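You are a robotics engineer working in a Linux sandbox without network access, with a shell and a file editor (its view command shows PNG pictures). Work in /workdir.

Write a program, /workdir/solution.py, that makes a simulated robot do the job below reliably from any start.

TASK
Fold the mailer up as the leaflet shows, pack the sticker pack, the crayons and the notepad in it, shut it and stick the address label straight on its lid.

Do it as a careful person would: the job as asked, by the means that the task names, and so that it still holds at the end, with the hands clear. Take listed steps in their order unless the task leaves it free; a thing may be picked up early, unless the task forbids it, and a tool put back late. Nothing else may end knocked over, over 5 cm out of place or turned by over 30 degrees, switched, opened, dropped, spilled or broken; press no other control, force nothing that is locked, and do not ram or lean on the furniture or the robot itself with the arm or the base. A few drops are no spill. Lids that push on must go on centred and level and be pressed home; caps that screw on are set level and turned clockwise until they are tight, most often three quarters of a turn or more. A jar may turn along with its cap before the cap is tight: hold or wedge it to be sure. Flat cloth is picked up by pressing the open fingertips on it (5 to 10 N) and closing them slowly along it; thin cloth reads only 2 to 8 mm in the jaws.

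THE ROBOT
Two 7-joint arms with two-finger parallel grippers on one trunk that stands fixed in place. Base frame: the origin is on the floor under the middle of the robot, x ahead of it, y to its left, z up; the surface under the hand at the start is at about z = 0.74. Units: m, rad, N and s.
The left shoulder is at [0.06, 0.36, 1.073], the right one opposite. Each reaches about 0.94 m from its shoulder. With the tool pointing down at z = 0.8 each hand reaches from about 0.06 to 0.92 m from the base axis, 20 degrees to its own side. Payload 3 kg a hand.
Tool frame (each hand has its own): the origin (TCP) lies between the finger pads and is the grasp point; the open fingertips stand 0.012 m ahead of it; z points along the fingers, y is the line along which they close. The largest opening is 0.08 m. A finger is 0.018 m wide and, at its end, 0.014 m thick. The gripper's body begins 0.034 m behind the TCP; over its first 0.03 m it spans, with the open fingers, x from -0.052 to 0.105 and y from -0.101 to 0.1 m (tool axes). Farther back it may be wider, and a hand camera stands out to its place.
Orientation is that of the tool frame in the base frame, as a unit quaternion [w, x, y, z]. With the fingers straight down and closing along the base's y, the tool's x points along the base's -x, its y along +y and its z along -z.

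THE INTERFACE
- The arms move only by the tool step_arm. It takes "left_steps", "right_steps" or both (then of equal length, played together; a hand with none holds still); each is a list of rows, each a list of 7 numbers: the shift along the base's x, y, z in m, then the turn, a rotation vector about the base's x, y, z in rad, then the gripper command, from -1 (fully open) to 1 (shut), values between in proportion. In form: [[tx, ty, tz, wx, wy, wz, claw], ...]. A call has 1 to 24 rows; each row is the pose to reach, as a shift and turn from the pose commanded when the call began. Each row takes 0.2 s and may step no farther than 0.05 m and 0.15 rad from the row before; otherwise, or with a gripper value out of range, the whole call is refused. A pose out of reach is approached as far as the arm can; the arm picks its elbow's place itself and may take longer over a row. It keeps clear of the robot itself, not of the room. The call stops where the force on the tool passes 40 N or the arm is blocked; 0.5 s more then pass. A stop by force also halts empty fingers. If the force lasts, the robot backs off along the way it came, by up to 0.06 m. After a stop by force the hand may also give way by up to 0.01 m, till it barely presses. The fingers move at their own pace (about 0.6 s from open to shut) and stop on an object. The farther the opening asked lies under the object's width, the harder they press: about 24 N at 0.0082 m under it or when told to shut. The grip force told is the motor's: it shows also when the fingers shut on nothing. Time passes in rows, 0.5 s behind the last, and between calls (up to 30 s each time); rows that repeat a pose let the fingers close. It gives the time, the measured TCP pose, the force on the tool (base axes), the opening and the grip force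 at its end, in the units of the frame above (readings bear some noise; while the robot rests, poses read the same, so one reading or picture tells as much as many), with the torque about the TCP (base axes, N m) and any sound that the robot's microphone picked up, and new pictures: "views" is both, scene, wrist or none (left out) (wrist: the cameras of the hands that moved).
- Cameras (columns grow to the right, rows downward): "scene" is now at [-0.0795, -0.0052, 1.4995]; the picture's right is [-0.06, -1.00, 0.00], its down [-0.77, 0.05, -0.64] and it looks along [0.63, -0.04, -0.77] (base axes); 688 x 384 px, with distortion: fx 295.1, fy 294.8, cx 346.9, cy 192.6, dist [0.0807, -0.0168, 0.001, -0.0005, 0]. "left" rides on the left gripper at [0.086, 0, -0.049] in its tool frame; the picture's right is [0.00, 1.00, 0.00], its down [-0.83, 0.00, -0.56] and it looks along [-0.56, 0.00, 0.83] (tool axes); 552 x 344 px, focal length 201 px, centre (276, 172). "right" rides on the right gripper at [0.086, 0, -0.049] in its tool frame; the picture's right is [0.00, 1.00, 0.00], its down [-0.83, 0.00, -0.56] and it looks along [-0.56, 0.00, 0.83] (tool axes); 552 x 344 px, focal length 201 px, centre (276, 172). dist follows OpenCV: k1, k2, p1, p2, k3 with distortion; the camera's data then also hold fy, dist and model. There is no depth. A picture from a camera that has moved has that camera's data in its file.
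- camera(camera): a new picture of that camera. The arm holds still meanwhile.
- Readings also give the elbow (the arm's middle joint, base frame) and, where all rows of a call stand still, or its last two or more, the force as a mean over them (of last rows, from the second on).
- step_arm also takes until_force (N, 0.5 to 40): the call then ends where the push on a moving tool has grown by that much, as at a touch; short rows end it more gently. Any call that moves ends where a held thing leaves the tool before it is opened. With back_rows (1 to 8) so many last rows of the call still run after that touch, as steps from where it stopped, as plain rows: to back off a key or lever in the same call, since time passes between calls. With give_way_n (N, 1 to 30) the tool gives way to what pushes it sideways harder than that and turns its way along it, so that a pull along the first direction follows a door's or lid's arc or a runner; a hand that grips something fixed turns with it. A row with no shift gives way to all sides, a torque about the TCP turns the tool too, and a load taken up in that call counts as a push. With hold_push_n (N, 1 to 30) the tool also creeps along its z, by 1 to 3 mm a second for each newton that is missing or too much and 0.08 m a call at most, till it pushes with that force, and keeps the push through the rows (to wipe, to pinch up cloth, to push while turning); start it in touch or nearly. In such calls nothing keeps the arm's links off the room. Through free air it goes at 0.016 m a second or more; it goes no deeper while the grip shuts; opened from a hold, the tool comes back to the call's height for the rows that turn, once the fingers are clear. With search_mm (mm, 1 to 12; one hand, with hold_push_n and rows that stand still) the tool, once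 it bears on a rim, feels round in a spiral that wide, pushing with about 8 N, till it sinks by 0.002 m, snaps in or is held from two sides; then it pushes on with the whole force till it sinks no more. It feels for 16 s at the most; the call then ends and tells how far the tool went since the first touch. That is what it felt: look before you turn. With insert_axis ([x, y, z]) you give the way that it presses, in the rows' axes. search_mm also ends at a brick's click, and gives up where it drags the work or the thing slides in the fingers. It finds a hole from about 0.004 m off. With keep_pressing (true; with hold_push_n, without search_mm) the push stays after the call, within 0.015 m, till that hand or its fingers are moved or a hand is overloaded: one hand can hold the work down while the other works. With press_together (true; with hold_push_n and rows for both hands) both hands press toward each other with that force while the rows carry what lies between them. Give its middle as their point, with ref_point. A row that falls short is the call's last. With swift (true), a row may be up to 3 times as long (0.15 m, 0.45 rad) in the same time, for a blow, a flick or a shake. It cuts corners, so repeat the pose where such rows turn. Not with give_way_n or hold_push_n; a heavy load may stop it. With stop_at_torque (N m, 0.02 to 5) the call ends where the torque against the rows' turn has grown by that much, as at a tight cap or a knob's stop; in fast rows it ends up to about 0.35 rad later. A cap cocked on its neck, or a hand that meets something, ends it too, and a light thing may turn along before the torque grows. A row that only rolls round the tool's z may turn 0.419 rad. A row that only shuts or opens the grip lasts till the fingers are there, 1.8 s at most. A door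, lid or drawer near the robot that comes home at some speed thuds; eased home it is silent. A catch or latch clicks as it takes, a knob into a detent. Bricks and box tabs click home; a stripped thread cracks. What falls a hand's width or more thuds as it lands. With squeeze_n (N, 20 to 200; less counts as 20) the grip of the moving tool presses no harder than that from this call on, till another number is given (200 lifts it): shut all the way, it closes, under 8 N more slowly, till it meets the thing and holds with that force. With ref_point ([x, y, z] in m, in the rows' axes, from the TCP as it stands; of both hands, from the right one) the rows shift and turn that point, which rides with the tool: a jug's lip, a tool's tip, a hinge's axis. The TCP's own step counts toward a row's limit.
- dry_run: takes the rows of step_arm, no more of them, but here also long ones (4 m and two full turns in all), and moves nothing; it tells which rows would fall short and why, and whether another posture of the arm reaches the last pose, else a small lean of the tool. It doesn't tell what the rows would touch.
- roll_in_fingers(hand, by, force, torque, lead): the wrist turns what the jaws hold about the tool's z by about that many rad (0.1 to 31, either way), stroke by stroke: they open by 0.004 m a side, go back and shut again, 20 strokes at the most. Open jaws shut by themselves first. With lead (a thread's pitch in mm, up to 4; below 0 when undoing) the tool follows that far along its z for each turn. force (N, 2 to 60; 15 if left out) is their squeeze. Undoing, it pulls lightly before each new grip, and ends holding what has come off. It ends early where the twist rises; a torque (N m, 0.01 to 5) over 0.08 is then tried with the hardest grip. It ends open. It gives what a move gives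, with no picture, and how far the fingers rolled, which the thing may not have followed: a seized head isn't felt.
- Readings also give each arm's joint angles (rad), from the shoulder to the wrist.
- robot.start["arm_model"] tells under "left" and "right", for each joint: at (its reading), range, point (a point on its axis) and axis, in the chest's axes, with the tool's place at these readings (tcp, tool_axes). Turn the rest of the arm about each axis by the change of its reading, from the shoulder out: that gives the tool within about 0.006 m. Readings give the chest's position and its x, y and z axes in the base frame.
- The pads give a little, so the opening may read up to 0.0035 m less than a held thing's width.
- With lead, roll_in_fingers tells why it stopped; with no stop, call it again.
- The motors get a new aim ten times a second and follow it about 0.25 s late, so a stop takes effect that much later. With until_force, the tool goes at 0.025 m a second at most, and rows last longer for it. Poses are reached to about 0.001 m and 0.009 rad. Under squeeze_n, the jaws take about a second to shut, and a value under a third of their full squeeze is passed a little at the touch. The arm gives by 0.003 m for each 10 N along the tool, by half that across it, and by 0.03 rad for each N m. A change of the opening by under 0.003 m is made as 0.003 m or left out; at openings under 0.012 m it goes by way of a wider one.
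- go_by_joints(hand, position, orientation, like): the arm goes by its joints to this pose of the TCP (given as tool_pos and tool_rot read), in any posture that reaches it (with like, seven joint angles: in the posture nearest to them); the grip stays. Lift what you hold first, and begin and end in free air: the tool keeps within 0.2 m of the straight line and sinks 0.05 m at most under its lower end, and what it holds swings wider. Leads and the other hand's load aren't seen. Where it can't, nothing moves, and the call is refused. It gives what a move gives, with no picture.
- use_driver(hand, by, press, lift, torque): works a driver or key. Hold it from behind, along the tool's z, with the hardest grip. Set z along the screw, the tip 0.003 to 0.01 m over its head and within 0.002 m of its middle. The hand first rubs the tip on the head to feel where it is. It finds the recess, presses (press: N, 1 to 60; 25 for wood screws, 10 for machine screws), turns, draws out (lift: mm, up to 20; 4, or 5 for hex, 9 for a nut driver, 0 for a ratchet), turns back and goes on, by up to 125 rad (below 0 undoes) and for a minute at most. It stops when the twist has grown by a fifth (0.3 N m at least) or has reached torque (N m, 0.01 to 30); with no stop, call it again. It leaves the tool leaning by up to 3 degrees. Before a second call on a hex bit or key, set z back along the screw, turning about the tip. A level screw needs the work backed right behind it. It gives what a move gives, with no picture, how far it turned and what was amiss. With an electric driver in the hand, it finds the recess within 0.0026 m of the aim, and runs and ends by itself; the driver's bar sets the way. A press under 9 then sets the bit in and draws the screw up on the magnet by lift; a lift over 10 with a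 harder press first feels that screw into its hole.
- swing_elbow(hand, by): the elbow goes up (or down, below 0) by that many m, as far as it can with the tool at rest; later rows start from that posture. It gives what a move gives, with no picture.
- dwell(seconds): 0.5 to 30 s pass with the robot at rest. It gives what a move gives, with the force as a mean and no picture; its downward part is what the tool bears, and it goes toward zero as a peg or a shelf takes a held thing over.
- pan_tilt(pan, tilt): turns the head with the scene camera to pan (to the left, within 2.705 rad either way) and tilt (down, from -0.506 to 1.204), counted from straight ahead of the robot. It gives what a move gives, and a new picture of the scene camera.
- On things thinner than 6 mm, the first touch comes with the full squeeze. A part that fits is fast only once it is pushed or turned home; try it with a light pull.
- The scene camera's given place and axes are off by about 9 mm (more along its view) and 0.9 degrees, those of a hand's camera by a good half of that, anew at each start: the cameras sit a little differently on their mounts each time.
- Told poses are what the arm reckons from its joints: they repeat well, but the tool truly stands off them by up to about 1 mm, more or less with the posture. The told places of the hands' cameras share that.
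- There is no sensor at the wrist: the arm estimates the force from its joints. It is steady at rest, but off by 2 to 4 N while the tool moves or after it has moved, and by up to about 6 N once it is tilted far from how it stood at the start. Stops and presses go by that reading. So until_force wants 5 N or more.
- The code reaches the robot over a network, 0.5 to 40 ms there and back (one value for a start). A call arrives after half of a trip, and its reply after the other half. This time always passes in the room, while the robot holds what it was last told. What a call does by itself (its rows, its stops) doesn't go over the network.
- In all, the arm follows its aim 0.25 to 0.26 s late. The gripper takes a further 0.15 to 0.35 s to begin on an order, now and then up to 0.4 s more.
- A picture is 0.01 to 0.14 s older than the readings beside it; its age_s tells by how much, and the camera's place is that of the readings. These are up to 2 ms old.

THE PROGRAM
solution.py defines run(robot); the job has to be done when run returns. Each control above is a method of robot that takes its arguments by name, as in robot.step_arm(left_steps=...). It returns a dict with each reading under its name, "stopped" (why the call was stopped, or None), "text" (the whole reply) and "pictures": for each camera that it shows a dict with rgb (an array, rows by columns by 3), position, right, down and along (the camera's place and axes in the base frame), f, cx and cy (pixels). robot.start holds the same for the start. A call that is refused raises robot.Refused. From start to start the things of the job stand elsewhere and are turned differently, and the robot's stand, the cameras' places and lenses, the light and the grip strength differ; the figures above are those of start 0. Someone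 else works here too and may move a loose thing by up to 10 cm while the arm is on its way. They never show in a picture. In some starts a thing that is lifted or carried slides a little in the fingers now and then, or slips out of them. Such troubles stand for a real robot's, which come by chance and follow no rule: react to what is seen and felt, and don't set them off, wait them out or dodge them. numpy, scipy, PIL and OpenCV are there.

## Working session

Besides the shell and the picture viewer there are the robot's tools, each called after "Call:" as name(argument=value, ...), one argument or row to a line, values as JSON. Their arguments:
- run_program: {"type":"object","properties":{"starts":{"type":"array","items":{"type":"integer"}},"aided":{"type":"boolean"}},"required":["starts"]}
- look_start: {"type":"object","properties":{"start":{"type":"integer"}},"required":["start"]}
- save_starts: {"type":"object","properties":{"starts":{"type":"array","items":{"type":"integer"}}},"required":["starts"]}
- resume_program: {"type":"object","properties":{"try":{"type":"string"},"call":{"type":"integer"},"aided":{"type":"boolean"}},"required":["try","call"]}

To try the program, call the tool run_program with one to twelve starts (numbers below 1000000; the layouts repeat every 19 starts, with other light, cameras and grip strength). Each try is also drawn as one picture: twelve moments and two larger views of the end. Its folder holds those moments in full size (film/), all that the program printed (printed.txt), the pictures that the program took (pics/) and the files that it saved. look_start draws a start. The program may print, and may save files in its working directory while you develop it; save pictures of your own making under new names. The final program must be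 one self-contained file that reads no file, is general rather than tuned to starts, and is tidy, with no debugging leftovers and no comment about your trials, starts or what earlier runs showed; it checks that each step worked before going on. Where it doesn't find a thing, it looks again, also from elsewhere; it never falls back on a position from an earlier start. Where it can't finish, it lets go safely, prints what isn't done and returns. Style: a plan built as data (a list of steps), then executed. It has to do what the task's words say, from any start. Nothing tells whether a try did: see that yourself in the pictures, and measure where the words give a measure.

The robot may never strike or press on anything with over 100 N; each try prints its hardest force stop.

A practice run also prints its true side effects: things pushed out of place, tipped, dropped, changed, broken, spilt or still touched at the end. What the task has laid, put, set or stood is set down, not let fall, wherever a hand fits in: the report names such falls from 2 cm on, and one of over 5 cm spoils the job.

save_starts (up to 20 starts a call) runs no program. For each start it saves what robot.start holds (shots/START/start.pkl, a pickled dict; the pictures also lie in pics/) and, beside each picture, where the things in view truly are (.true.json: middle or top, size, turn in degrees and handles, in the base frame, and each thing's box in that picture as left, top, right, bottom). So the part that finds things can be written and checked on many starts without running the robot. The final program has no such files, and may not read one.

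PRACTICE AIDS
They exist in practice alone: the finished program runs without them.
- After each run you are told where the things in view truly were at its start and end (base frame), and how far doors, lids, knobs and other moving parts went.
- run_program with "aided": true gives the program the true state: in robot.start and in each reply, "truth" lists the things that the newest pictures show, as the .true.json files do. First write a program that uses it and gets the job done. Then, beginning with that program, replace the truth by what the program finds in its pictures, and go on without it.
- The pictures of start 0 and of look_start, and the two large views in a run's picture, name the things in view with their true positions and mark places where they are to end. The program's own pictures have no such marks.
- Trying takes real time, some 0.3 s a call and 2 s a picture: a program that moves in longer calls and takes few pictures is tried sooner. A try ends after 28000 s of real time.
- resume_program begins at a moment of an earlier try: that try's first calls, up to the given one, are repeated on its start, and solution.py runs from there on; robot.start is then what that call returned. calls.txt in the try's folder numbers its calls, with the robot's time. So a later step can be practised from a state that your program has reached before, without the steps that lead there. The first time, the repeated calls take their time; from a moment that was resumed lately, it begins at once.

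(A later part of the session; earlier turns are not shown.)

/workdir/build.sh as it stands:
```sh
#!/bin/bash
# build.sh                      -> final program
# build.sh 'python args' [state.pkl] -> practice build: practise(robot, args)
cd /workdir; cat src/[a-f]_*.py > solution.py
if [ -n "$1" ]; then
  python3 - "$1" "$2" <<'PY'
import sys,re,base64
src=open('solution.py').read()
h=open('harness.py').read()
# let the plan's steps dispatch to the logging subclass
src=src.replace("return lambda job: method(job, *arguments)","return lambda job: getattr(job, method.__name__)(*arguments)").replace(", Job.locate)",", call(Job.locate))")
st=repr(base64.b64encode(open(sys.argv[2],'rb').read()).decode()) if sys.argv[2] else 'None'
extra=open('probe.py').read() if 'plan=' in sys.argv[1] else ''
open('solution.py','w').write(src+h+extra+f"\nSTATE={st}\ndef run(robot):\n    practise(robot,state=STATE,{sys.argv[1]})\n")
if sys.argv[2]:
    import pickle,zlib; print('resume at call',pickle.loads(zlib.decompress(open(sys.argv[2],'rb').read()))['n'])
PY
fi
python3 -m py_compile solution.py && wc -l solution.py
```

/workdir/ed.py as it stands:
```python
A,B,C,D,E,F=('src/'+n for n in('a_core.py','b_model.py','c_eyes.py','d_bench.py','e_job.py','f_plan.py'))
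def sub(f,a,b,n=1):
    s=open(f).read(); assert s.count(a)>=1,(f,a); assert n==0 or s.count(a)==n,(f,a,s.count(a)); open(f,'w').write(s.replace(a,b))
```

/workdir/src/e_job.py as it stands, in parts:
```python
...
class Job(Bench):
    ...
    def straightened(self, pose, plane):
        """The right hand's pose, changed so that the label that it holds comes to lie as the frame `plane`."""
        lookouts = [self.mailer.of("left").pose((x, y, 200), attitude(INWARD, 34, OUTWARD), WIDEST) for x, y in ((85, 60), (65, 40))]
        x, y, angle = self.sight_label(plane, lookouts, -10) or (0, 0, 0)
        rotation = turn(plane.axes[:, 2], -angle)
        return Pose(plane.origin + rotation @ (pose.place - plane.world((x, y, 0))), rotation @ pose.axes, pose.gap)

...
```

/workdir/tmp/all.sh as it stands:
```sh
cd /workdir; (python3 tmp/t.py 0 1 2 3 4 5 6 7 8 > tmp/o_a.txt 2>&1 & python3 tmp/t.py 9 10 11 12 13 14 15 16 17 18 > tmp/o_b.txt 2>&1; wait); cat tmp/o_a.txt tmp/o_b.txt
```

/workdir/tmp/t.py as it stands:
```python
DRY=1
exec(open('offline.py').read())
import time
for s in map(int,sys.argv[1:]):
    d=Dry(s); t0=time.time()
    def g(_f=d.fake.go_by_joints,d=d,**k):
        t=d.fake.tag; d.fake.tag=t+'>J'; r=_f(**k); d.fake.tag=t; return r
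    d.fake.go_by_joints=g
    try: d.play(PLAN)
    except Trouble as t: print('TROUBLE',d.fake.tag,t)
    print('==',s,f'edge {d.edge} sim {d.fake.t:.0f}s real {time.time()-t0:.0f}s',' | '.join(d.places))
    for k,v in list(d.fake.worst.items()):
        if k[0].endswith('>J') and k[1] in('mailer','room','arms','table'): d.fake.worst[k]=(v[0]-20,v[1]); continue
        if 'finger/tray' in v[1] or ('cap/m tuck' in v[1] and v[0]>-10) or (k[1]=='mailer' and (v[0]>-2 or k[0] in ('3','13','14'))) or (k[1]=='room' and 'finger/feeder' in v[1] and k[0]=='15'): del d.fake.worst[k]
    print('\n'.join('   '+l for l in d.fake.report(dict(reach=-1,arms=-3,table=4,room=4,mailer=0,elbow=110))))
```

```bash
cd /workdir && python3 - <<'E'
exec(open('ed.py').read())
sub(E,'((85, 60), (65, 40))','((85, 65), (100, 85))')
sub('tmp/t.py',"k[0] in ('3','13','14')","k[0] in ('3','13','14','15')")
sub('tmp/t.py',"k[0]=='15'","k[0]=='16'")
E
time bash tmp/all.sh
```

```text
== 0 edge 0.29 sim 673s real 18s 0.38,-0.07,0 | 0.45,-0.01,0 | 0.45,-0.03,10 | 0.45,0.00,0 | 0.47,0.00,0 | 0.47,-0.10,-5 | 0.47,0.00,0

== 1 edge 0.44 sim 654s real 15s 0.53,-0.03,0 | 0.52,0.00,0 | 0.52,0.00,0 | 0.52,0.00,0 | 0.52,0.00,0 | 0.52,0.00,0

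== 2 edge 0.29 sim 662s real 20s 0.38,-0.02,0 | 0.43,0.00,-15 | 0.47,-0.03,-20 | 0.46,0.02,20 | 0.47,0.01,-5 | 0.47,0.00,0
   5>fold_back_ear: arms -6 (bar/cap)
== 3 edge 0.34 sim 703s real 18s 0.43,-0.03,77 | 0.43,-0.03,38 | 0.43,-0.03,0 | 0.45,0.00,-5 | 0.47,0.00,0 | 0.47,0.00,0 | 0.47,0.00,0 | 0.47,0.00,0

== 4 edge 0.29 sim 676s real 17s 0.38,-0.07,-25 | 0.38,-0.07,0 | 0.47,0.00,0 | 0.46,0.00,5 | 0.47,0.00,0 | 0.47,0.00,0 | 0.47,-0.06,0

== 5 edge 0.24 sim 699s real 29s 0.33,-0.11,0 | 0.40,-0.07,20 | 0.40,-0.10,25 | 0.43,-0.09,20 | 0.48,-0.05,-10 | 0.47,-0.14,0 | 0.47,-0.05,0
   4>fold_front_ear: arms -5 (cap/bar)
   5>locate>J: mailer -5 (l finger/m tuck flap)
   5>fold_back_ear: room -1 (l cam/tray)
   5>fold_back_ear>J: mailer -2 (l finger/m left lid wing)
   15: room -10 (l slab/leaflet)
== 6 edge 0.34 sim 669s real 22s 0.43,-0.09,0 | 0.47,0.00,0 | 0.47,0.00,0 | 0.47,0.00,0 | 0.47,0.00,0 | 0.47,-0.03,0

== 7 edge 0.34 sim 704s real 20s 0.43,-0.14,0 | 0.42,-0.05,15 | 0.42,-0.08,25 | 0.43,-0.05,20 | 0.47,0.00,0 | 0.46,-0.08,-5 | 0.47,0.00,0
   3: room 4 (l slab/tray)
   4>fold_back_ear: room 2 (r cam/feeder)
== 8 edge 0.34 sim 677s real 18s 0.43,-0.08,0 | 0.42,-0.07,15 | 0.50,-0.12,-5 | 0.46,-0.08,10 | 0.47,0.00,0 | 0.47,-0.04,0

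== 9 edge 0.29 sim 664s real 21s 0.38,-0.07,0 | 0.44,0.00,0 | 0.47,-0.05,-5 | 0.47,-0.03,5 | 0.47,0.00,0 | 0.47,0.00,0
   5>fold_back_ear: room 0 (l cam/tray)
== 10 edge 0.34 sim 658s real 16s 0.43,-0.09,0 | 0.46,-0.09,5 | 0.47,-0.14,5 | 0.47,-0.10,10 | 0.47,0.00,0 | 0.47,-0.07,0

== 11 edge 0.34 sim 657s real 20s 0.43,-0.05,0 | 0.47,0.00,0 | 0.46,0.00,0 | 0.47,0.00,0 | 0.47,0.00,0 | 0.47,-0.04,-5

== 12 edge 0.34 sim 670s real 20s 0.43,-0.09,0 | 0.45,-0.08,10 | 0.47,-0.13,5 | 0.45,-0.09,15 | 0.47,0.00,0 | 0.47,-0.04,0

== 13 edge 0.39 sim 670s real 19s 0.48,-0.07,0 | 0.47,-0.03,0 | 0.47,-0.10,5 | 0.47,-0.03,5 | 0.47,0.00,0 | 0.47,-0.06,-5

== 14 edge 0.29 sim 666s real 21s 0.38,-0.13,0 | 0.51,-0.03,-25 | 0.47,-0.07,-5 | 0.40,-0.04,20 | 0.47,0.00,0 | 0.47,-0.02,0
   1>slide: room 0 (r slab/feeder)
   15: room -2 (l slab/leaflet)
== 15 edge 0.24 sim 716s real 19s 0.33,-0.09,0 | 0.41,-0.06,20 | 0.40,-0.11,25 | 0.43,-0.07,20 | 0.47,0.00,0 | 0.47,-0.07,0 | 0.45,0.00,0
   1>slide: room -7 (r slab/feeder)
   5>locate>J: mailer -0 (l slab/m tuck flap)
   5>fold_back_ear>J: mailer -6 (l finger/m left lid wing)
== 16 edge 0.29 sim 671s real 21s 0.38,-0.13,0 | 0.52,-0.10,-25 | 0.50,-0.09,-10 | 0.41,-0.11,20 | 0.47,-0.01,0 | 0.47,-0.08,5

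== 17 edge 0.29 sim 670s real 16s 0.38,-0.07,0 | 0.47,-0.03,5 | 0.44,-0.02,10 | 0.46,0.00,5 | 0.47,0.00,0 | 0.47,-0.04,0

== 18 edge 0.39 sim 660s real 18s 0.48,-0.05,0 | 0.47,-0.04,0 | 0.47,-0.11,5 | 0.47,-0.06,5 | 0.47,0.00,0 | 0.47,-0.04,0

real	3m11.431s
user	4m24.274s
sys	0m0.986s
```

```bash
cd /workdir && for d in runs/056* runs/053*; do echo $d $(stat -c '%y' $d/pics/000_scene.png $d/state01.pkl $d/log.txt $d/film.png 2>/dev/null| cut -c12-19); done; ls runs | cut -d_ -f1 | uniq -c | awk '$1>2'; grep -h END runs/056*/log.txt
```

```text
runs/056_start0 00:00:00 16:49:06 17:20:44 00:00:00
runs/056_start1 00:00:00 16:49:06 17:16:38 00:00:00
runs/056_start11 00:00:00 16:48:58 17:20:15 00:00:00
runs/056_start14 00:00:00 16:49:03 16:55:51 00:00:00
runs/053_start0 00:00:00 16:04:34 16:11:04 00:00:00
runs/053_start11 00:00:00 16:04:30 16:35:00 00:00:00
runs/053_start4 00:00:00 16:04:29 16:35:33 00:00:00
runs/053_start5 00:00:00 16:04:34 16:30:09 00:00:00
      6 051
      4 052
      4 053
      4 056
END call 434 t=559 ["tuck the lid's wings in"]
END call 306 t=462 ['roll the right side over the ears']
END call 407 t=550 ["tuck the lid's wings in"]
END call 116 t=167 ['fold up the back wall']
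```

```bash
cd /workdir && for d in runs/051*; do echo $d $(stat -c '%y' $d/log.txt $d/state*.pkl 2>/dev/null| cut -c12-19); done; ./build.sh "tries=2"
```

```text
runs/051_start0 14:52:44
runs/051_start1 14:52:49
runs/051_start15 14:52:48
runs/051_start3 14:53:11
runs/051_start4 14:53:07
runs/051_start5 14:52:53
1657 solution.py
```

Call:
run_program(
  starts=[21,22,23,24,26,27,29,32,33,34,35,37],
  aided=true,
)

```text
start 21: the program ran to its end; ended at 242 s after 160 calls; force stops 0; side effects: mailer front is still touched; mailer right back ear is still touched; picture: runs/068_start21/film.png
truly, at the start (base frame, m): mailer middle [0.464, 0.003, 0.741], turned -77.0 degrees; sticker pack middle [0.5, 0.374, 0.752], turned 149.0 degrees; mailer inside top [0.467, 0.004, 0.743], turned -77.0 degrees; crayons middle [0.459, 0.306, 0.753], turned 151.0 degrees; notepad middle [0.541, 0.443, 0.752], turned 147.0 degrees; address label middle [0.512, -0.332, 0.815], turned -104.0 degrees; mailer right outer wall middle [0.492, -0.121, 0.741], turned to -0.0 degrees (shut 90.0, open 0.0); mailer back wall middle [0.549, 0.023, 0.741], turned to -0.0 degrees (shut 90.0, open 0.0); mailer right back ear middle [0.575, -0.095, 0.741], turned to 0.0 degrees (shut 90.0, open 0.0); mailer right wall top middle [0.5, -0.152, 0.741], turned to 0.0 degrees (shut 90.0, open 0.0); mailer front wall middle [0.378, -0.016, 0.741], turned to 0.0 degrees (shut 90.0, open 0.0); mailer right front ear middle [0.406, -0.134, 0.741], turned to -0.0 degrees (shut 90.0, open 0.0); mailer left inner wall middle [0.42, 0.19, 0.741], turned to 0.0 degrees (shut 90.0, open 0.0); mailer right inner wall middle [0.507, -0.183, 0.741], turned to 0.0 degrees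 (shut 90.0, open 0.0); order tray middle [0.499, 0.373, 0.745], turned 149.0 degrees; mailer left wall top middle [0.427, 0.159, 0.741], turned to 0.0 degrees (shut 90.0, open 0.0)
truly, at the end (base frame, m): mailer middle [0.468, -0.019, 0.742], turned -115.0 degrees; sticker pack middle [0.5, 0.374, 0.752], turned 149.0 degrees; mailer inside top [0.472, -0.021, 0.743], turned -115.0 degrees; crayons middle [0.459, 0.306, 0.753], turned 151.0 degrees; notepad middle [0.541, 0.443, 0.752], turned 147.0 degrees; address label middle [0.512, -0.332, 0.815], turned -104.0 degrees; mailer right back ear middle [0.463, -0.127, 0.775], turned to 79.0 degrees (shut 90.0, open 0.0); mailer right outer wall middle [0.414, -0.134, 0.742], turned to 0.3 degrees (shut 90.0, open 0.0); mailer left front ear middle [0.465, 0.116, 0.769], turned to -1.1 degrees (shut 90.0, open 0.0); mailer right wall top middle [0.401, -0.164, 0.742], turned to -0.4 degrees (shut 90.0, open 0.0); mailer front wall middle [0.414, 0.006, 0.77], turned to 89.9 degrees (shut 90.0, open 0.0); mailer right front ear middle [0.363, -0.103, 0.769], turned to -0.9 degrees (shut 90.0, open 0.0); mailer right lid wing middle [0.495, -0.151, 0.856], turned to 0.0 degrees (shut 90.0, open 0.0); mailer left outer wall middle [0.522, 0.097, 0.742], turned to 0.1 degrees (shut 90.0, open 0.0); mailer right inner wall middle [0.387, -0.193, 0.742], turned to 0.4 degrees (shut 90.0, open 0.0); mailer left wall top middle [0.535, 0.126, 0.742], turned to 0.4 degrees (shut 90.0, open 0.0)
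truly, parts that move: mailer right outer wall turns from 90 (shut) to 0 (open) degrees: -0 at the start, -0.1 to 2.3 on the way, 0.3 at the end; mailer back wall turns from 90 (shut) to 0 (open) degrees: -0 at the start, -2 to 142.2 on the way, 75.2 at the end; mailer right back ear turns from 90 (shut) to 0 (open) degrees: 0 at the start, -13.1 to 79 on the way, 79 at the end; mailer right wall top turns from 90 (shut) to 0 (open) degrees: 0 at the start, -0.4 to 1.7 on the way, -0.4 at the end; mailer front wall turns from 90 (shut) to 0 (open) degrees: 0 at the start, -4.6 to 135.9 on the way, 89.9 at the end; mailer right front ear turns from 90 (shut) to 0 (open) degrees: -0 at the start, -2.9 to 0.1 on the way, -0.9 at the end; mailer left inner wall turns from 90 (shut) to 0 (open) degrees: 0 at the start, 0 to 0 on the way, -0 at the end; mailer right inner wall turns from 90 (shut) to 0 (open) degrees: 0 at the start, -0.1 to 1.8 on the way, 0.4 at the end
fold in the right ears: a move was stopped: it fell short
fold in the right ears: a move was stopped: it fell short

start 22: the program ran to its end; ended at 569 s after 406 calls; force stops 8, the hardest at 46 N; side effects: mailer front is still touched; mailer left inner is still touched; picture: runs/068_start22/film.png
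truly, at the start (base frame, m): mailer middle [0.488, -0.034, 0.741], turned 25.0 degrees; sticker pack middle [0.719, 0.373, 0.752], turned 128.0 degrees; mailer inside top [0.486, -0.03, 0.743], turned 25.0 degrees; crayons middle [0.656, 0.324, 0.753], turned 129.0 degrees; notepad middle [0.783, 0.422, 0.752], turned 126.0 degrees; address label middle [0.603, -0.288, 0.815], turned -103.0 degrees; mailer front wall middle [0.525, -0.113, 0.741], turned to 0.0 degrees (shut 90.0, open 0.0); mailer right front ear middle [0.634, -0.062, 0.741], turned to -0.0 degrees (shut 90.0, open 0.0); mailer right outer wall middle [0.604, 0.02, 0.741], turned to -0.0 degrees (shut 90.0, open 0.0); mailer left front ear middle [0.415, -0.164, 0.741], turned to -0.0 degrees (shut 90.0, open 0.0); label feeder middle [0.644, -0.297, 0.777], turned -103.0 degrees; mailer right wall top middle [0.633, 0.033, 0.741], turned to 0.0 degrees (shut 90.0, open 0.0); mailer left outer wall middle [0.372, -0.088, 0.741], turned to -0.0 degrees (shut 90.0, open 0.0); mailer back wall middle [0.451, 0.046, 0.741], turned to -0.0 degrees (shut 90.0, open 0.0); mailer right inner wall middle [0.662, 0.047, 0.741], turned to 0.0 degrees (shut 90.0, open 0.0); mailer right lid wing middle [0.512, 0.171, 0.741], turned to 0.0 degrees (shut 90.0, open 0.0)
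truly, at the end (base frame, m): mailer middle [0.472, 0.001, 0.742], turned -90.0 degrees; sticker pack middle [0.719, 0.373, 0.752], turned 128.0 degrees; mailer inside top [0.476, 0.001, 0.743], turned -90.0 degrees; crayons middle [0.656, 0.324, 0.753], turned 129.0 degrees; notepad middle [0.783, 0.422, 0.752], turned 126.0 degrees; mailer left inner wall middle [0.471, 0.077, 0.793], turned to 66.0 degrees (shut 90.0, open 0.0); mailer left wall top middle [0.471, 0.106, 0.801], turned to 54.8 degrees (shut 90.0, open 0.0); mailer left outer wall middle [0.471, 0.104, 0.77], turned to 80.5 degrees (shut 90.0, open 0.0); mailer left front ear middle [0.438, 0.096, 0.769], turned to 88.9 degrees (shut 90.0, open 0.0); mailer right front ear middle [0.439, -0.099, 0.769], turned to 78.8 degrees (shut 90.0, open 0.0); mailer front wall middle [0.413, 0.0, 0.77], turned to 89.8 degrees (shut 90.0, open 0.0); mailer left lid wing middle [0.529, 0.11, 0.858], turned to -1.4 degrees (shut 90.0, open 0.0); mailer right outer wall middle [0.473, -0.127, 0.742], turned to 0.5 degrees (shut 90.0, open 0.0); mailer right back ear middle [0.508, -0.097, 0.771], turned to 83.5 degrees (shut 90.0, open 0.0); mailer back wall middle [0.533, 0.001, 0.771], turned to 86.4 degrees (shut 90.0, open 0.0); mailer lid middle [0.529, 0.001, 0.857], turned to 9.2 degrees (shut 90.0, open 0.0)
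truly, parts that move: mailer front wall turns from 90 (shut) to 0 (open) degrees: 0 at the start, -3.5 to 134.4 on the way, 89.8 at the end; mailer right front ear turns from 90 (shut) to 0 (open) degrees: -0 at the start, -0.5 to 150.9 on the way, 78.8 at the end; mailer right outer wall turns from 90 (shut) to 0 (open) degrees: -0 at the start, -0.5 to 2.2 on the way, 0.5 at the end; mailer left front ear turns from 90 (shut) to 0 (open) degrees: -0 at the start, -0.5 to 154.5 on the way, 88.9 at the end; mailer right wall top turns from 90 (shut) to 0 (open) degrees: 0 at the start, -0.4 to 1.3 on the way, -0.2 at the end; mailer left outer wall turns from 90 (shut) to 0 (open) degrees: -0 at the start, -0.1 to 90.4 on the way, 80.5 at the end; mailer back wall turns from 90 (shut) to 0 (open) degrees: -0 at the start, -0.4 to 141.3 on the way, 86.4 at the end; mailer right inner wall turns from 90 (shut) to 0 (open) degrees: 0 at the start, -0.1 to 0.6 on the way, 0.2 at the end
lift the lid off the table: the blank does not follow the fingers
fold up the back wall: a move was stopped: it fell short
roll the left side over the ears: a move was stopped: stopped in row 8 (left hand): the held thing left the tool; the commanded pose is now the measured one
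roll the left side over the ears: a move was stopped: stopped in row 5 (left hand): the force on the tool passed its limit at 46 N (the readings are from after the stop); the commanded pose is now the measured one

start 23: the program ran to its end; ended at 413 s after 263 calls; force stops 1, the hardest at 52 N; side effects: mailer front is still touched; mailer left side is still touched; picture: runs/068_start23/film.png
truly, at the start (base frame, m): mailer middle [0.489, -0.088, 0.741], turned -140.0 degrees; sticker pack middle [0.639, 0.291, 0.752], turned -155.0 degrees; mailer inside top [0.491, -0.091, 0.743], turned -140.0 degrees; crayons middle [0.672, 0.22, 0.753], turned -153.0 degrees; notepad middle [0.605, 0.365, 0.752], turned -157.0 degrees; address label middle [0.511, -0.448, 0.815], turned -80.0 degrees; mailer back wall middle [0.545, -0.156, 0.741], turned to -0.0 degrees (shut 90.0, open 0.0); mailer right back ear middle [0.451, -0.232, 0.741], turned to 0.0 degrees (shut 90.0, open 0.0); mailer lid middle [0.6, -0.222, 0.741], turned to -0.0 degrees (shut 90.0, open 0.0); mailer right lid wing middle [0.518, -0.293, 0.741], turned to 0.0 degrees (shut 90.0, open 0.0); mailer right outer wall middle [0.391, -0.17, 0.741], turned to -0.0 degrees (shut 90.0, open 0.0); mailer right wall top middle [0.366, -0.19, 0.741], turned to 0.0 degrees (shut 90.0, open 0.0); mailer tuck flap middle [0.653, -0.286, 0.741], turned to -0.0 degrees (shut 90.0, open 0.0); mailer left back ear middle [0.637, -0.077, 0.741], turned to 0.0 degrees (shut 90.0, open 0.0); mailer right inner wall middle [0.341, -0.211, 0.741], turned to 0.0 degrees (shut 90.0, open 0.0); mailer left lid wing middle [0.684, -0.154, 0.741], turned to 0.0 degrees (shut 90.0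, open 0.0)
truly, at the end (base frame, m): mailer middle [0.475, 0.0, 0.742], turned -90.0 degrees; sticker pack middle [0.639, 0.291, 0.752], turned -155.0 degrees; mailer inside top [0.479, 0.0, 0.743], turned -90.0 degrees; crayons middle [0.672, 0.22, 0.753], turned -153.0 degrees; notepad middle [0.605, 0.365, 0.752], turned -157.0 degrees; address label middle [0.511, -0.448, 0.815], turned -80.0 degrees; mailer left inner wall middle [0.475, 0.092, 0.806], turned to 62.6 degrees (shut 90.0, open 0.0); mailer left wall top middle [0.475, 0.121, 0.798], turned to 42.5 degrees (shut 90.0, open 0.0); mailer left outer wall middle [0.475, 0.11, 0.768], turned to 65.2 degrees (shut 90.0, open 0.0); mailer right front ear middle [0.441, -0.1, 0.769], turned to 78.5 degrees (shut 90.0, open 0.0); mailer left front ear middle [0.442, 0.096, 0.769], turned to 87.7 degrees (shut 90.0, open 0.0); mailer front wall middle [0.416, 0.0, 0.77], turned to 89.5 degrees (shut 90.0, open 0.0); mailer left lid wing middle [0.537, 0.108, 0.858], turned to -0.6 degrees (shut 90.0, open 0.0); mailer right outer wall middle [0.475, -0.128, 0.742], turned to 0.6 degrees (shut 90.0, open 0.0); mailer right back ear middle [0.511, -0.098, 0.771], turned to 83.1 degrees (shut 90.0, open 0.0); mailer right wall top middle [0.475, -0.16, 0.742], turned to 0.4 degrees (shut 90.0, open 0.0)
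truly, parts that move: mailer back wall turns from 90 (shut) to 0 (open) degrees: -0 at the start, -1.3 to 141.2 on the way, 84.5 at the end; mailer right back ear turns from 90 (shut) to 0 (open) degrees: 0 at the start, -1.1 to 158.4 on the way, 83.1 at the end; mailer lid turns from 90 (shut) to 0 (open) degrees: -0 at the start, -0.6 to 24.8 on the way, 9.9 at the end; mailer right lid wing turns from 90 (shut) to 0 (open) degrees: 0 at the start, -9.1 to 0 on the way, -1.3 at the end; mailer right outer wall turns from 90 (shut) to 0 (open) degrees: -0 at the start, -0 to 0.6 on the way, 0.6 at the end; mailer right wall top turns from 90 (shut) to 0 (open) degrees: 0 at the start, 0 to 0.7 on the way, 0.4 at the end; mailer tuck flap turns from 90 (shut) to 0 (open) degrees: -0 at the start, -0 to 1.3 on the way, 0.9 at the end; mailer left back ear turns from 90 (shut) to 0 (open) degrees: 0 at the start, -11 to 157.3 on the way, 88.2 at the end
lift the lid off the table: a move was stopped: it fell short
roll the left side over the ears: a move was stopped: stopped in row 8 (left hand): the held thing left the tool; the commanded pose is now the measured one
roll the left side over the ears: a move was stopped: stopped in row 4 (left hand): the force on the tool passed its limit at 52 N (the readings are from after the stop); the commanded pose is now the measured one

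start 24: the program ran to its end; ended at 108 s after 96 calls; force stops 0; side effects: none; picture: runs/068_start24/film.png
truly, at the start (base frame, m): mailer middle [0.436, -0.17, 0.741], turned -72.0 degrees; sticker pack middle [0.489, 0.199, 0.752], turned -135.0 degrees; mailer inside top [0.44, -0.168, 0.743], turned -72.0 degrees; crayons middle [0.544, 0.143, 0.753], turned -134.0 degrees; notepad middle [0.432, 0.257, 0.752], turned -137.0 degrees; address label middle [0.475, -0.448, 0.815], turned -114.0 degrees; mailer right outer wall middle [0.476, -0.291, 0.741], turned to -0.0 degrees (shut 90.0, open 0.0); mailer right back ear middle [0.557, -0.257, 0.741], turned to 0.0 degrees (shut 90.0, open 0.0); mailer right wall top middle [0.487, -0.321, 0.741], turned to 0.0 degrees (shut 90.0, open 0.0); mailer back wall middle [0.52, -0.142, 0.741], turned to -0.0 degrees (shut 90.0, open 0.0); mailer right front ear middle [0.392, -0.312, 0.741], turned to -0.0 degrees (shut 90.0, open 0.0); mailer right inner wall middle [0.497, -0.351, 0.741], turned to 0.0 degrees (shut 90.0, open 0.0); mailer front wall middle [0.353, -0.197, 0.741], turned to 0.0 degrees (shut 90.0, open 0.0); mailer right lid wing middle [0.637, -0.217, 0.741], turned to 0.0 degrees (shut 90.0, open 0.0); mailer lid middle [0.602, -0.114, 0.741], turned to -0.0 degrees (shut 90.0, open 0.0); label feeder middle [0.513, -0.465, 0.777], turned -114.0 degrees
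truly, at the end (base frame, m): mailer middle [0.325, -0.109, 0.742], turned -91.0 degrees; sticker pack middle [0.489, 0.199, 0.752], turned -135.0 degrees; mailer inside top [0.329, -0.109, 0.743], turned -91.0 degrees; crayons middle [0.544, 0.143, 0.753], turned -134.0 degrees; notepad middle [0.432, 0.257, 0.752], turned -137.0 degrees; address label middle [0.475, -0.448, 0.815], turned -114.0 degrees; mailer left outer wall middle [0.329, 0.019, 0.742], turned to 0.0 degrees (shut 90.0, open 0.0); mailer left wall top middle [0.33, 0.051, 0.742], turned to 0.5 degrees (shut 90.0, open 0.0); mailer left inner wall middle [0.33, 0.083, 0.742], turned to -0.0 degrees (shut 90.0, open 0.0); mailer left back ear middle [0.413, 0.01, 0.751], turned to 0.0 degrees (shut 90.0, open 0.0); mailer right outer wall middle [0.322, -0.236, 0.742], turned to 0.1 degrees (shut 90.0, open 0.0); mailer right wall top middle [0.321, -0.269, 0.742], turned to 0.4 degrees (shut 90.0, open 0.0); mailer right back ear middle [0.407, -0.232, 0.751], turned to 0.0 degrees (shut 90.0, open 0.0); mailer right inner wall middle [0.32, -0.3, 0.742], turned to -0.0 degrees (shut 90.0, open 0.0); mailer left front ear middle [0.242, 0.015, 0.742], turned to 0.1 degrees (shut 90.0, open 0.0); mailer right front ear middle [0.236, -0.227, 0.742], turned to 0.0 degrees (shut 90.0, open 0.0)
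truly, parts that move: mailer right outer wall turns from 90 (shut) to 0 (open) degrees: -0 at the start, -0.1 to 0.1 on the way, 0.1 at the end; mailer right back ear turns from 90 (shut) to 0 (open) degrees: 0 at the start, 0 to 0 on the way, 0 at the end; mailer right wall top turns from 90 (shut) to 0 (open) degrees: 0 at the start, 0 to 0.4 on the way, 0.4 at the end; mailer back wall turns from 90 (shut) to 0 (open) degrees: -0 at the start, -1.8 to 52.5 on the way, 20.7 at the end; mailer right front ear turns from 90 (shut) to 0 (open) degrees: -0 at the start, -0 to -0 on the way, 0 at the end; mailer right inner wall turns from 90 (shut) to 0 (open) degrees: 0 at the start, 0 to 0 on the way, -0 at the end; mailer front wall turns from 90 (shut) to 0 (open) degrees: 0 at the start, -4.8 to 1.5 on the way, 1.3 at the end; mailer right lid wing turns from 90 (shut) to 0 (open) degrees: 0 at the start, 0 to 0 on the way, 0 at the end
fold up the front wall: a move was stopped: it fell short
fold up the front wall: a move was stopped: it fell short

start 26: the program ran to its end; ended at 813 s after 598 calls; force stops 1, the hardest at 40 N; side effects: none; picture: runs/068_start26/film.png
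truly, at the start (base frame, m): mailer middle [0.511, -0.109, 0.741], turned -101.0 degrees; sticker pack middle [0.568, 0.203, 0.752], turned 77.0 degrees; mailer inside top [0.515, -0.109, 0.743], turned -101.0 degrees; crayons middle [0.491, 0.22, 0.753], turned 79.0 degrees; notepad middle [0.648, 0.185, 0.752], turned 76.0 degrees; address label middle [0.579, -0.402, 0.815], turned -101.0 degrees; label feeder middle [0.619, -0.41, 0.777], turned -101.0 degrees; mailer right back ear middle [0.573, -0.244, 0.741], turned to 0.0 degrees (shut 90.0, open 0.0); mailer right inner wall middle [0.475, -0.297, 0.741], turned to 0.0 degrees (shut 90.0, open 0.0); mailer right wall top middle [0.481, -0.266, 0.741], turned to 0.0 degrees (shut 90.0, open 0.0); mailer right lid wing middle [0.663, -0.248, 0.741], turned to 0.0 degrees (shut 90.0, open 0.0); mailer right outer wall middle [0.487, -0.234, 0.741], turned to -0.0 degrees (shut 90.0, open 0.0); order tray middle [0.567, 0.203, 0.745], turned 77.0 degrees; mailer back wall middle [0.598, -0.125, 0.741], turned to -0.0 degrees (shut 90.0, open 0.0); mailer right front ear middle [0.403, -0.211, 0.741], turned to -0.0 degrees (shut 90.0, open 0.0); mailer lid middle [0.682, -0.142, 0.741], turned to -0.0 degrees (shut 90.0, open 0.0)
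truly, at the end (base frame, m): address label middle [0.465, -0.016, 0.799], turned -89.0 degrees; label feeder middle [0.62, -0.41, 0.777], turned -101.0 degrees; mailer right wall top middle [0.473, -0.095, 0.8], turned to 88.2 degrees (shut 90.0, open 0.0); mailer left wall top middle [0.469, 0.096, 0.8], turned to 82.6 degrees (shut 90.0, open 0.0); order tray middle [0.568, 0.203, 0.745], turned 77.0 degrees; mailer right outer wall middle [0.473, -0.098, 0.771], turned to 89.5 degrees (shut 90.0, open 0.0); mailer left outer wall middle [0.469, 0.099, 0.771], turned to 89.6 degrees (shut 90.0, open 0.0); mailer right inner wall middle [0.473, -0.091, 0.771], turned to 91.1 degrees (shut 90.0, open 0.0); mailer left inner wall middle [0.469, 0.092, 0.772], turned to 96.6 degrees (shut 90.0, open 0.0); mailer lid middle [0.472, 0.001, 0.797], turned to 91.5 degrees (shut 90.0, open 0.0); mailer front wall middle [0.412, 0.0, 0.77], turned to 89.5 degrees (shut 90.0, open 0.0)
truly, parts that move: mailer right back ear turns from 90 (shut) to 0 (open) degrees: 0 at the start, -12.5 to 158.6 on the way, 89.5 at the end; mailer right inner wall turns from 90 (shut) to 0 (open) degrees: 0 at the start, -0.1 to 107.2 on the way, 91.1 at the end; mailer right wall top turns from 90 (shut) to 0 (open) degrees: 0 at the start, -0.5 to 99 on the way, 88.2 at the end; mailer right lid wing turns from 90 (shut) to 0 (open) degrees: 0 at the start, -10.3 to 167.9 on the way, 88.9 at the end; mailer right outer wall turns from 90 (shut) to 0 (open) degrees: -0 at the start, -0 to 90.4 on the way, 89.5 at the end; mailer back wall turns from 90 (shut) to 0 (open) degrees: -0 at the start, -1.3 to 141.9 on the way, 90.8 at the end; mailer right front ear turns from 90 (shut)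 to 0 (open) degrees: -0 at the start, -2.8 to 149.1 on the way, 89.5 at the end; mailer lid turns from 90 (shut) to 0 (open) degrees: -0 at the start, -8 to 91.5 on the way, 91.5 at the end
roll the left side over the ears: a move was stopped: stopped in row 3 (right hand): the force on the tool passed its limit at 40 N (the readings are from after the stop); the commanded pose is now the measured one

start 27: the program ran to its end; ended at 411 s after 274 calls; force stops 1, the hardest at 46 N; side effects: mailer front is still touched; mailer lid is still touched; mailer left dust is still touched; mailer left inner is still touched; picture: runs/068_start27/film.png
truly, at the start (base frame, m): mailer middle [0.491, -0.141, 0.741], turned -57.0 degrees; sticker pack middle [0.554, 0.26, 0.752], turned 98.0 degrees; mailer inside top [0.494, -0.139, 0.743], turned -57.0 degrees; crayons middle [0.475, 0.249, 0.753], turned 99.0 degrees; notepad middle [0.634, 0.271, 0.752], turned 96.0 degrees; address label middle [0.567, -0.448, 0.815], turned -118.0 degrees; order tray middle [0.553, 0.26, 0.745], turned 98.0 degrees; mailer right front ear middle [0.485, -0.29, 0.741], turned to -0.0 degrees (shut 90.0, open 0.0); mailer right outer wall middle [0.561, -0.248, 0.741], turned to -0.0 degrees (shut 90.0, open 0.0); mailer right wall top middle [0.579, -0.275, 0.741], turned to 0.0 degrees (shut 90.0, open 0.0); mailer right inner wall middle [0.596, -0.301, 0.741], turned to 0.0 degrees (shut 90.0, open 0.0); mailer left lid wing middle [0.578, 0.046, 0.741], turned to 0.0 degrees (shut 90.0, open 0.0); mailer front wall middle [0.417, -0.189, 0.741], turned to 0.0 degrees (shut 90.0, open 0.0); label feeder middle [0.604, -0.467, 0.777], turned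 -118.0 degrees; mailer right back ear middle [0.63, -0.195, 0.741], turned to 0.0 degrees (shut 90.0, open 0.0); mailer left back ear middle [0.497, 0.008, 0.741], turned to 0.0 degrees (shut 90.0, open 0.0)
truly, at the end (base frame, m): mailer middle [0.463, -0.069, 0.742], turned -79.0 degrees; sticker pack middle [0.554, 0.26, 0.752], turned 98.0 degrees; mailer inside top [0.467, -0.068, 0.743], turned -79.0 degrees; crayons middle [0.475, 0.249, 0.753], turned 99.0 degrees; notepad middle [0.634, 0.271, 0.752], turned 96.0 degrees; address label middle [0.567, -0.448, 0.815], turned -118.0 degrees; mailer left inner wall middle [0.449, 0.006, 0.795], turned to 74.1 degrees (shut 90.0, open 0.0); mailer left wall top middle [0.444, 0.035, 0.802], turned to 43.6 degrees (shut 90.0, open 0.0); mailer left outer wall middle [0.444, 0.032, 0.77], turned to 80.9 degrees (shut 90.0, open 0.0); mailer right front ear middle [0.449, -0.173, 0.769], turned to 79.5 degrees (shut 90.0, open 0.0); mailer front wall middle [0.405, -0.08, 0.77], turned to 89.8 degrees (shut 90.0, open 0.0); mailer left lid wing middle [0.494, 0.047, 0.858], turned to -1.1 degrees (shut 90.0, open 0.0); mailer right outer wall middle [0.487, -0.194, 0.742], turned to 0.5 degrees (shut 90.0, open 0.0); mailer right back ear middle [0.514, -0.159, 0.769], turned to 82.6 degrees (shut 90.0, open 0.0); mailer back wall middle [0.521, -0.058, 0.771], turned to 90.2 degrees (shut 90.0, open 0.0); mailer lid middle [0.514, -0.059, 0.857], turned to 7.1 degrees (shut 90.0, open 0.0)
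truly, parts that move: mailer right front ear turns from 90 (shut) to 0 (open) degrees: -0 at the start, -0.8 to 152.5 on the way, 79.5 at the end; mailer right outer wall turns from 90 (shut) to 0 (open) degrees: -0 at the start, -0 to 0.6 on the way, 0.5 at the end; mailer right wall top turns from 90 (shut) to 0 (open) degrees: 0 at the start, 0 to 0.4 on the way, 0.3 at the end; mailer right inner wall turns from 90 (shut) to 0 (open) degrees: 0 at the start, 0 to 0 on the way, -0 at the end; mailer left lid wing turns from 90 (shut) to 0 (open) degrees: 0 at the start, -1.8 to 3.5 on the way, -1.1 at the end; mailer front wall turns from 90 (shut) to 0 (open) degrees: 0 at the start, -3.5 to 134.6 on the way, 89.8 at the end; mailer right back ear turns from 90 (shut) to 0 (open) degrees: 0 at the start, -1.1 to 158.1 on the way, 82.6 at the end; mailer left back ear turns from 90 (shut) to 0 (open) degrees: 0 at the start, -10.6 to 156 on the way, 114.3 at the end
fold in the left ears: a move was stopped: stopped in row 4 (left hand): the arm was blocked (arm near the other arm); the commanded pose is now the measured one
roll the left side over the ears: a move was stopped: stopped in row 8 (left hand): the held thing left the tool; the commanded pose is now the measured one
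roll the left side over the ears: a move was stopped: stopped in row 6 (left hand): the force on the tool passed its limit at 46 N (the readings are from after the stop); the commanded pose is now the measured one

start 29: the program ran to its end; ended at 378 s after 234 calls; force stops 1, the hardest at 45 N; side effects: mailer front is still touched; mailer lid is still touched; mailer left dust is still touched; mailer left inner is still touched; picture: runs/068_start29/film.png
truly, at the start (base frame, m): mailer middle [0.515, -0.077, 0.741], turned -82.0 degrees; sticker pack middle [0.506, 0.29, 0.752], turned -164.0 degrees; mailer inside top [0.519, -0.076, 0.743], turned -82.0 degrees; crayons middle [0.528, 0.214, 0.753], turned -162.0 degrees; notepad middle [0.484, 0.368, 0.752], turned -166.0 degrees; address label middle [0.578, -0.478, 0.815], turned -67.0 degrees; order tray middle [0.507, 0.289, 0.745], turned -164.0 degrees; mailer left inner wall middle [0.487, 0.113, 0.741], turned to 0.0 degrees (shut 90.0, open 0.0); mailer left wall top middle [0.492, 0.081, 0.741], turned to 0.0 degrees (shut 90.0, open 0.0); mailer left back ear middle [0.583, 0.056, 0.741], turned to 0.0 degrees (shut 90.0, open 0.0); mailer left outer wall middle [0.496, 0.049, 0.741], turned to -0.0 degrees (shut 90.0, open 0.0); mailer right inner wall middle [0.542, -0.266, 0.741], turned to 0.0 degrees (shut 90.0, open 0.0); mailer right wall top middle [0.538, -0.235, 0.741], turned to 0.0 degrees (shut 90.0, open 0.0); mailer right outer wall middle [0.533, -0.203, 0.741], turned to -0.0 degrees (shut 90.0, open 0.0); mailer right back ear middle [0.618, -0.184, 0.741], turned to 0.0 degrees (shut 90.0, open 0.0); mailer left lid wing middle [0.673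, 0.056, 0.741], turned to 0.0 degrees (shut 90.0, open 0.0)
truly, at the end (base frame, m): mailer middle [0.476, -0.08, 0.741], turned -79.0 degrees; sticker pack middle [0.506, 0.29, 0.752], turned -164.0 degrees; mailer inside top [0.48, -0.079, 0.743], turned -79.0 degrees; crayons middle [0.528, 0.214, 0.753], turned -162.0 degrees; notepad middle [0.484, 0.368, 0.752], turned -166.0 degrees; address label middle [0.578, -0.478, 0.815], turned -67.0 degrees; mailer left inner wall middle [0.462, -0.004, 0.795], turned to 70.5 degrees (shut 90.0, open 0.0); mailer left wall top middle [0.456, 0.025, 0.801], turned to 47.7 degrees (shut 90.0, open 0.0); mailer left outer wall middle [0.457, 0.022, 0.77], turned to 79.7 degrees (shut 90.0, open 0.0); mailer right front ear middle [0.461, -0.185, 0.769], turned to 78.7 degrees (shut 90.0, open 0.0); mailer left front ear middle [0.426, 0.008, 0.769], turned to 88.8 degrees (shut 90.0, open 0.0); mailer front wall middle [0.418, -0.091, 0.77], turned to 89.9 degrees (shut 90.0, open 0.0); mailer left lid wing middle [0.508, 0.036, 0.858], turned to -1.0 degrees (shut 90.0, open 0.0); mailer right outer wall middle [0.499, -0.206, 0.742], turned to 0.5 degrees (shut 90.0, open 0.0); mailer right back ear middle [0.526, -0.171, 0.769], turned to 82.7 degrees (shut 90.0, open 0.0); mailer back wall middle [0.534, -0.069, 0.771], turned to 89.6 degrees (shut 90.0, open 0.0)
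truly, parts that move: mailer left inner wall turns from 90 (shut) to 0 (open) degrees: 0 at the start, 0 to 95.9 on the way, 70.5 at the end; mailer left wall top turns from 90 (shut) to 0 (open) degrees: 0 at the start, -0.4 to 90 on the way, 47.7 at the end; mailer left back ear turns from 90 (shut) to 0 (open) degrees: 0 at the start, -11.5 to 156.7 on the way, 109.8 at the end; mailer left outer wall turns from 90 (shut) to 0 (open) degrees: -0 at the start, -0 to 90.4 on the way, 79.7 at the end; mailer right inner wall turns from 90 (shut) to 0 (open) degrees: 0 at the start, -0.1 to 0 on the way, -0.1 at the end; mailer right wall top turns from 90 (shut) to 0 (open) degrees: 0 at the start, 0 to 0.3 on the way, 0.1 at the end; mailer right outer wall turns from 90 (shut) to 0 (open) degrees: -0 at the start, -0.1 to 0.5 on the way, 0.5 at the end; mailer right back ear turns from 90 (shut) to 0 (open) degrees: 0 at the start, -1 to 157.8 on the way, 82.7 at the end
roll the left side over the ears: a move was stopped: stopped in row 8 (left hand): the held thing left the tool; the commanded pose is now the measured one
roll the left side over the ears: a move was stopped: stopped in row 6 (left hand): the force on the tool passed its limit at 45 N (the readings are from after the stop); the commanded pose is now the measured one

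start 32: the program ran to its end; ended at 665 s after 480 calls; force stops 0; side effects: mailer front is still touched; mailer lid is still touched; mailer flap is still touched; picture: runs/068_start32/film.png
truly, at the start (base frame, m): mailer middle [0.581, -0.14, 0.741], turned -64.0 degrees; sticker pack middle [0.621, 0.253, 0.752], turned 58.0 degrees; mailer inside top [0.585, -0.138, 0.743], turned -64.0 degrees; crayons middle [0.554, 0.295, 0.753], turned 59.0 degrees; notepad middle [0.69, 0.21, 0.752], turned 56.0 degrees; address label middle [0.622, -0.469, 0.815], turned -74.0 degrees; mailer right front ear middle [0.556, -0.287, 0.741], turned to -0.0 degrees (shut 90.0, open 0.0); mailer right wall top middle [0.651, -0.284, 0.741], turned to 0.0 degrees (shut 90.0, open 0.0); mailer right outer wall middle [0.637, -0.254, 0.741], turned to -0.0 degrees (shut 90.0, open 0.0); mailer right inner wall middle [0.665, -0.312, 0.741], turned to 0.0 degrees (shut 90.0, open 0.0); label feeder middle [0.662, -0.458, 0.777], turned -74.0 degrees; mailer right back ear middle [0.712, -0.211, 0.741], turned to 0.0 degrees (shut 90.0, open 0.0); mailer front wall middle [0.502, -0.178, 0.741], turned to 0.0 degrees (shut 90.0, open 0.0); order tray middle [0.62, 0.254, 0.745], turned 58.0 degrees; mailer back wall middle [0.66, -0.101, 0.741], turned to -0.0 degrees (shut 90.0, open 0.0); mailer left inner wall middle [0.497, 0.032, 0.741], turned to 0.0 degrees (shut 90.0, open 0.0)
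truly, at the end (base frame, m): mailer middle [0.462, -0.075, 0.741], turned -93.0 degrees; sticker pack middle [0.456, -0.112, 0.751], turned -2.0 degrees; mailer inside top [0.466, -0.075, 0.743], turned -93.0 degrees; crayons middle [0.46, -0.034, 0.752], turned -3.0 degrees; notepad middle [0.456, -0.114, 0.768], turned -3.0 degrees; mailer tuck flap middle [0.482, -0.076, 0.919], turned to 71.6 degrees (shut 90.0, open 0.0); mailer right front ear middle [0.424, -0.169, 0.769], turned to 89.5 degrees (shut 90.0, open 0.0); mailer right wall top middle [0.457, -0.17, 0.8], turned to 88.7 degrees (shut 90.0, open 0.0); mailer left lid wing middle [0.496, 0.011, 0.855], turned to 89.0 degrees (shut 90.0, open 0.0); mailer lid middle [0.513, -0.078, 0.857], turned to 4.9 degrees (shut 90.0, open 0.0); mailer right inner wall middle [0.457, -0.167, 0.771], turned to 90.6 degrees (shut 90.0, open 0.0); mailer right outer wall middle [0.457, -0.174, 0.771], turned to 89.5 degrees (shut 90.0, open 0.0); mailer front wall middle [0.403, -0.072, 0.77], turned to 90.7 degrees (shut 90.0, open 0.0); mailer right lid wing middle [0.487, -0.164, 0.856], turned to 88.1 degrees (shut 90.0, open 0.0); mailer left wall top middle [0.466, 0.02, 0.8], turned to 85.4 degrees (shut 90.0, open 0.0); mailer back wall middle [0.52, -0.078, 0.771], turned to 91.3 degrees (shut 90.0, open 0.0)
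truly, parts that move: mailer right front ear turns from 90 (shut) to 0 (open) degrees: -0 at the start, -0.1 to 149.4 on the way, 89.5 at the end; mailer right wall top turns from 90 (shut) to 0 (open) degrees: 0 at the start, 0 to 99.1 on the way, 88.7 at the end; mailer right outer wall turns from 90 (shut) to 0 (open) degrees: -0 at the start, -0 to 90.4 on the way, 89.5 at the end; mailer right inner wall turns from 90 (shut) to 0 (open) degrees: 0 at the start, 0 to 103.7 on the way, 90.6 at the end; mailer right back ear turns from 90 (shut) to 0 (open) degrees: 0 at the start, -1 to 157.8 on the way, 89.5 at the end; mailer front wall turns from 90 (shut) to 0 (open) degrees: 0 at the start, -4 to 133.2 on the way, 90.7 at the end; mailer back wall turns from 90 (shut) to 0 (open) degrees: -0 at the start, -1 to 141.4 on the way, 91.3 at the end; mailer left inner wall turns from 90 (shut) to 0 (open) degrees: 0 at the start, 0 to 112 on the way, 93.9 at the end
shut the lid: a move was stopped: stopped in row 8 (left hand): the held thing left the tool; the commanded pose is now the measured one
shut the lid: a move was stopped: stopped in row 6 (left hand): the held thing left the tool; the commanded pose is now the measured one

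start 33: the program ran to its end; ended at 206 s after 154 calls; force stops 3, the hardest at 40 N; side effects: mailer right inner is still touched; picture: runs/068_start33/film.png
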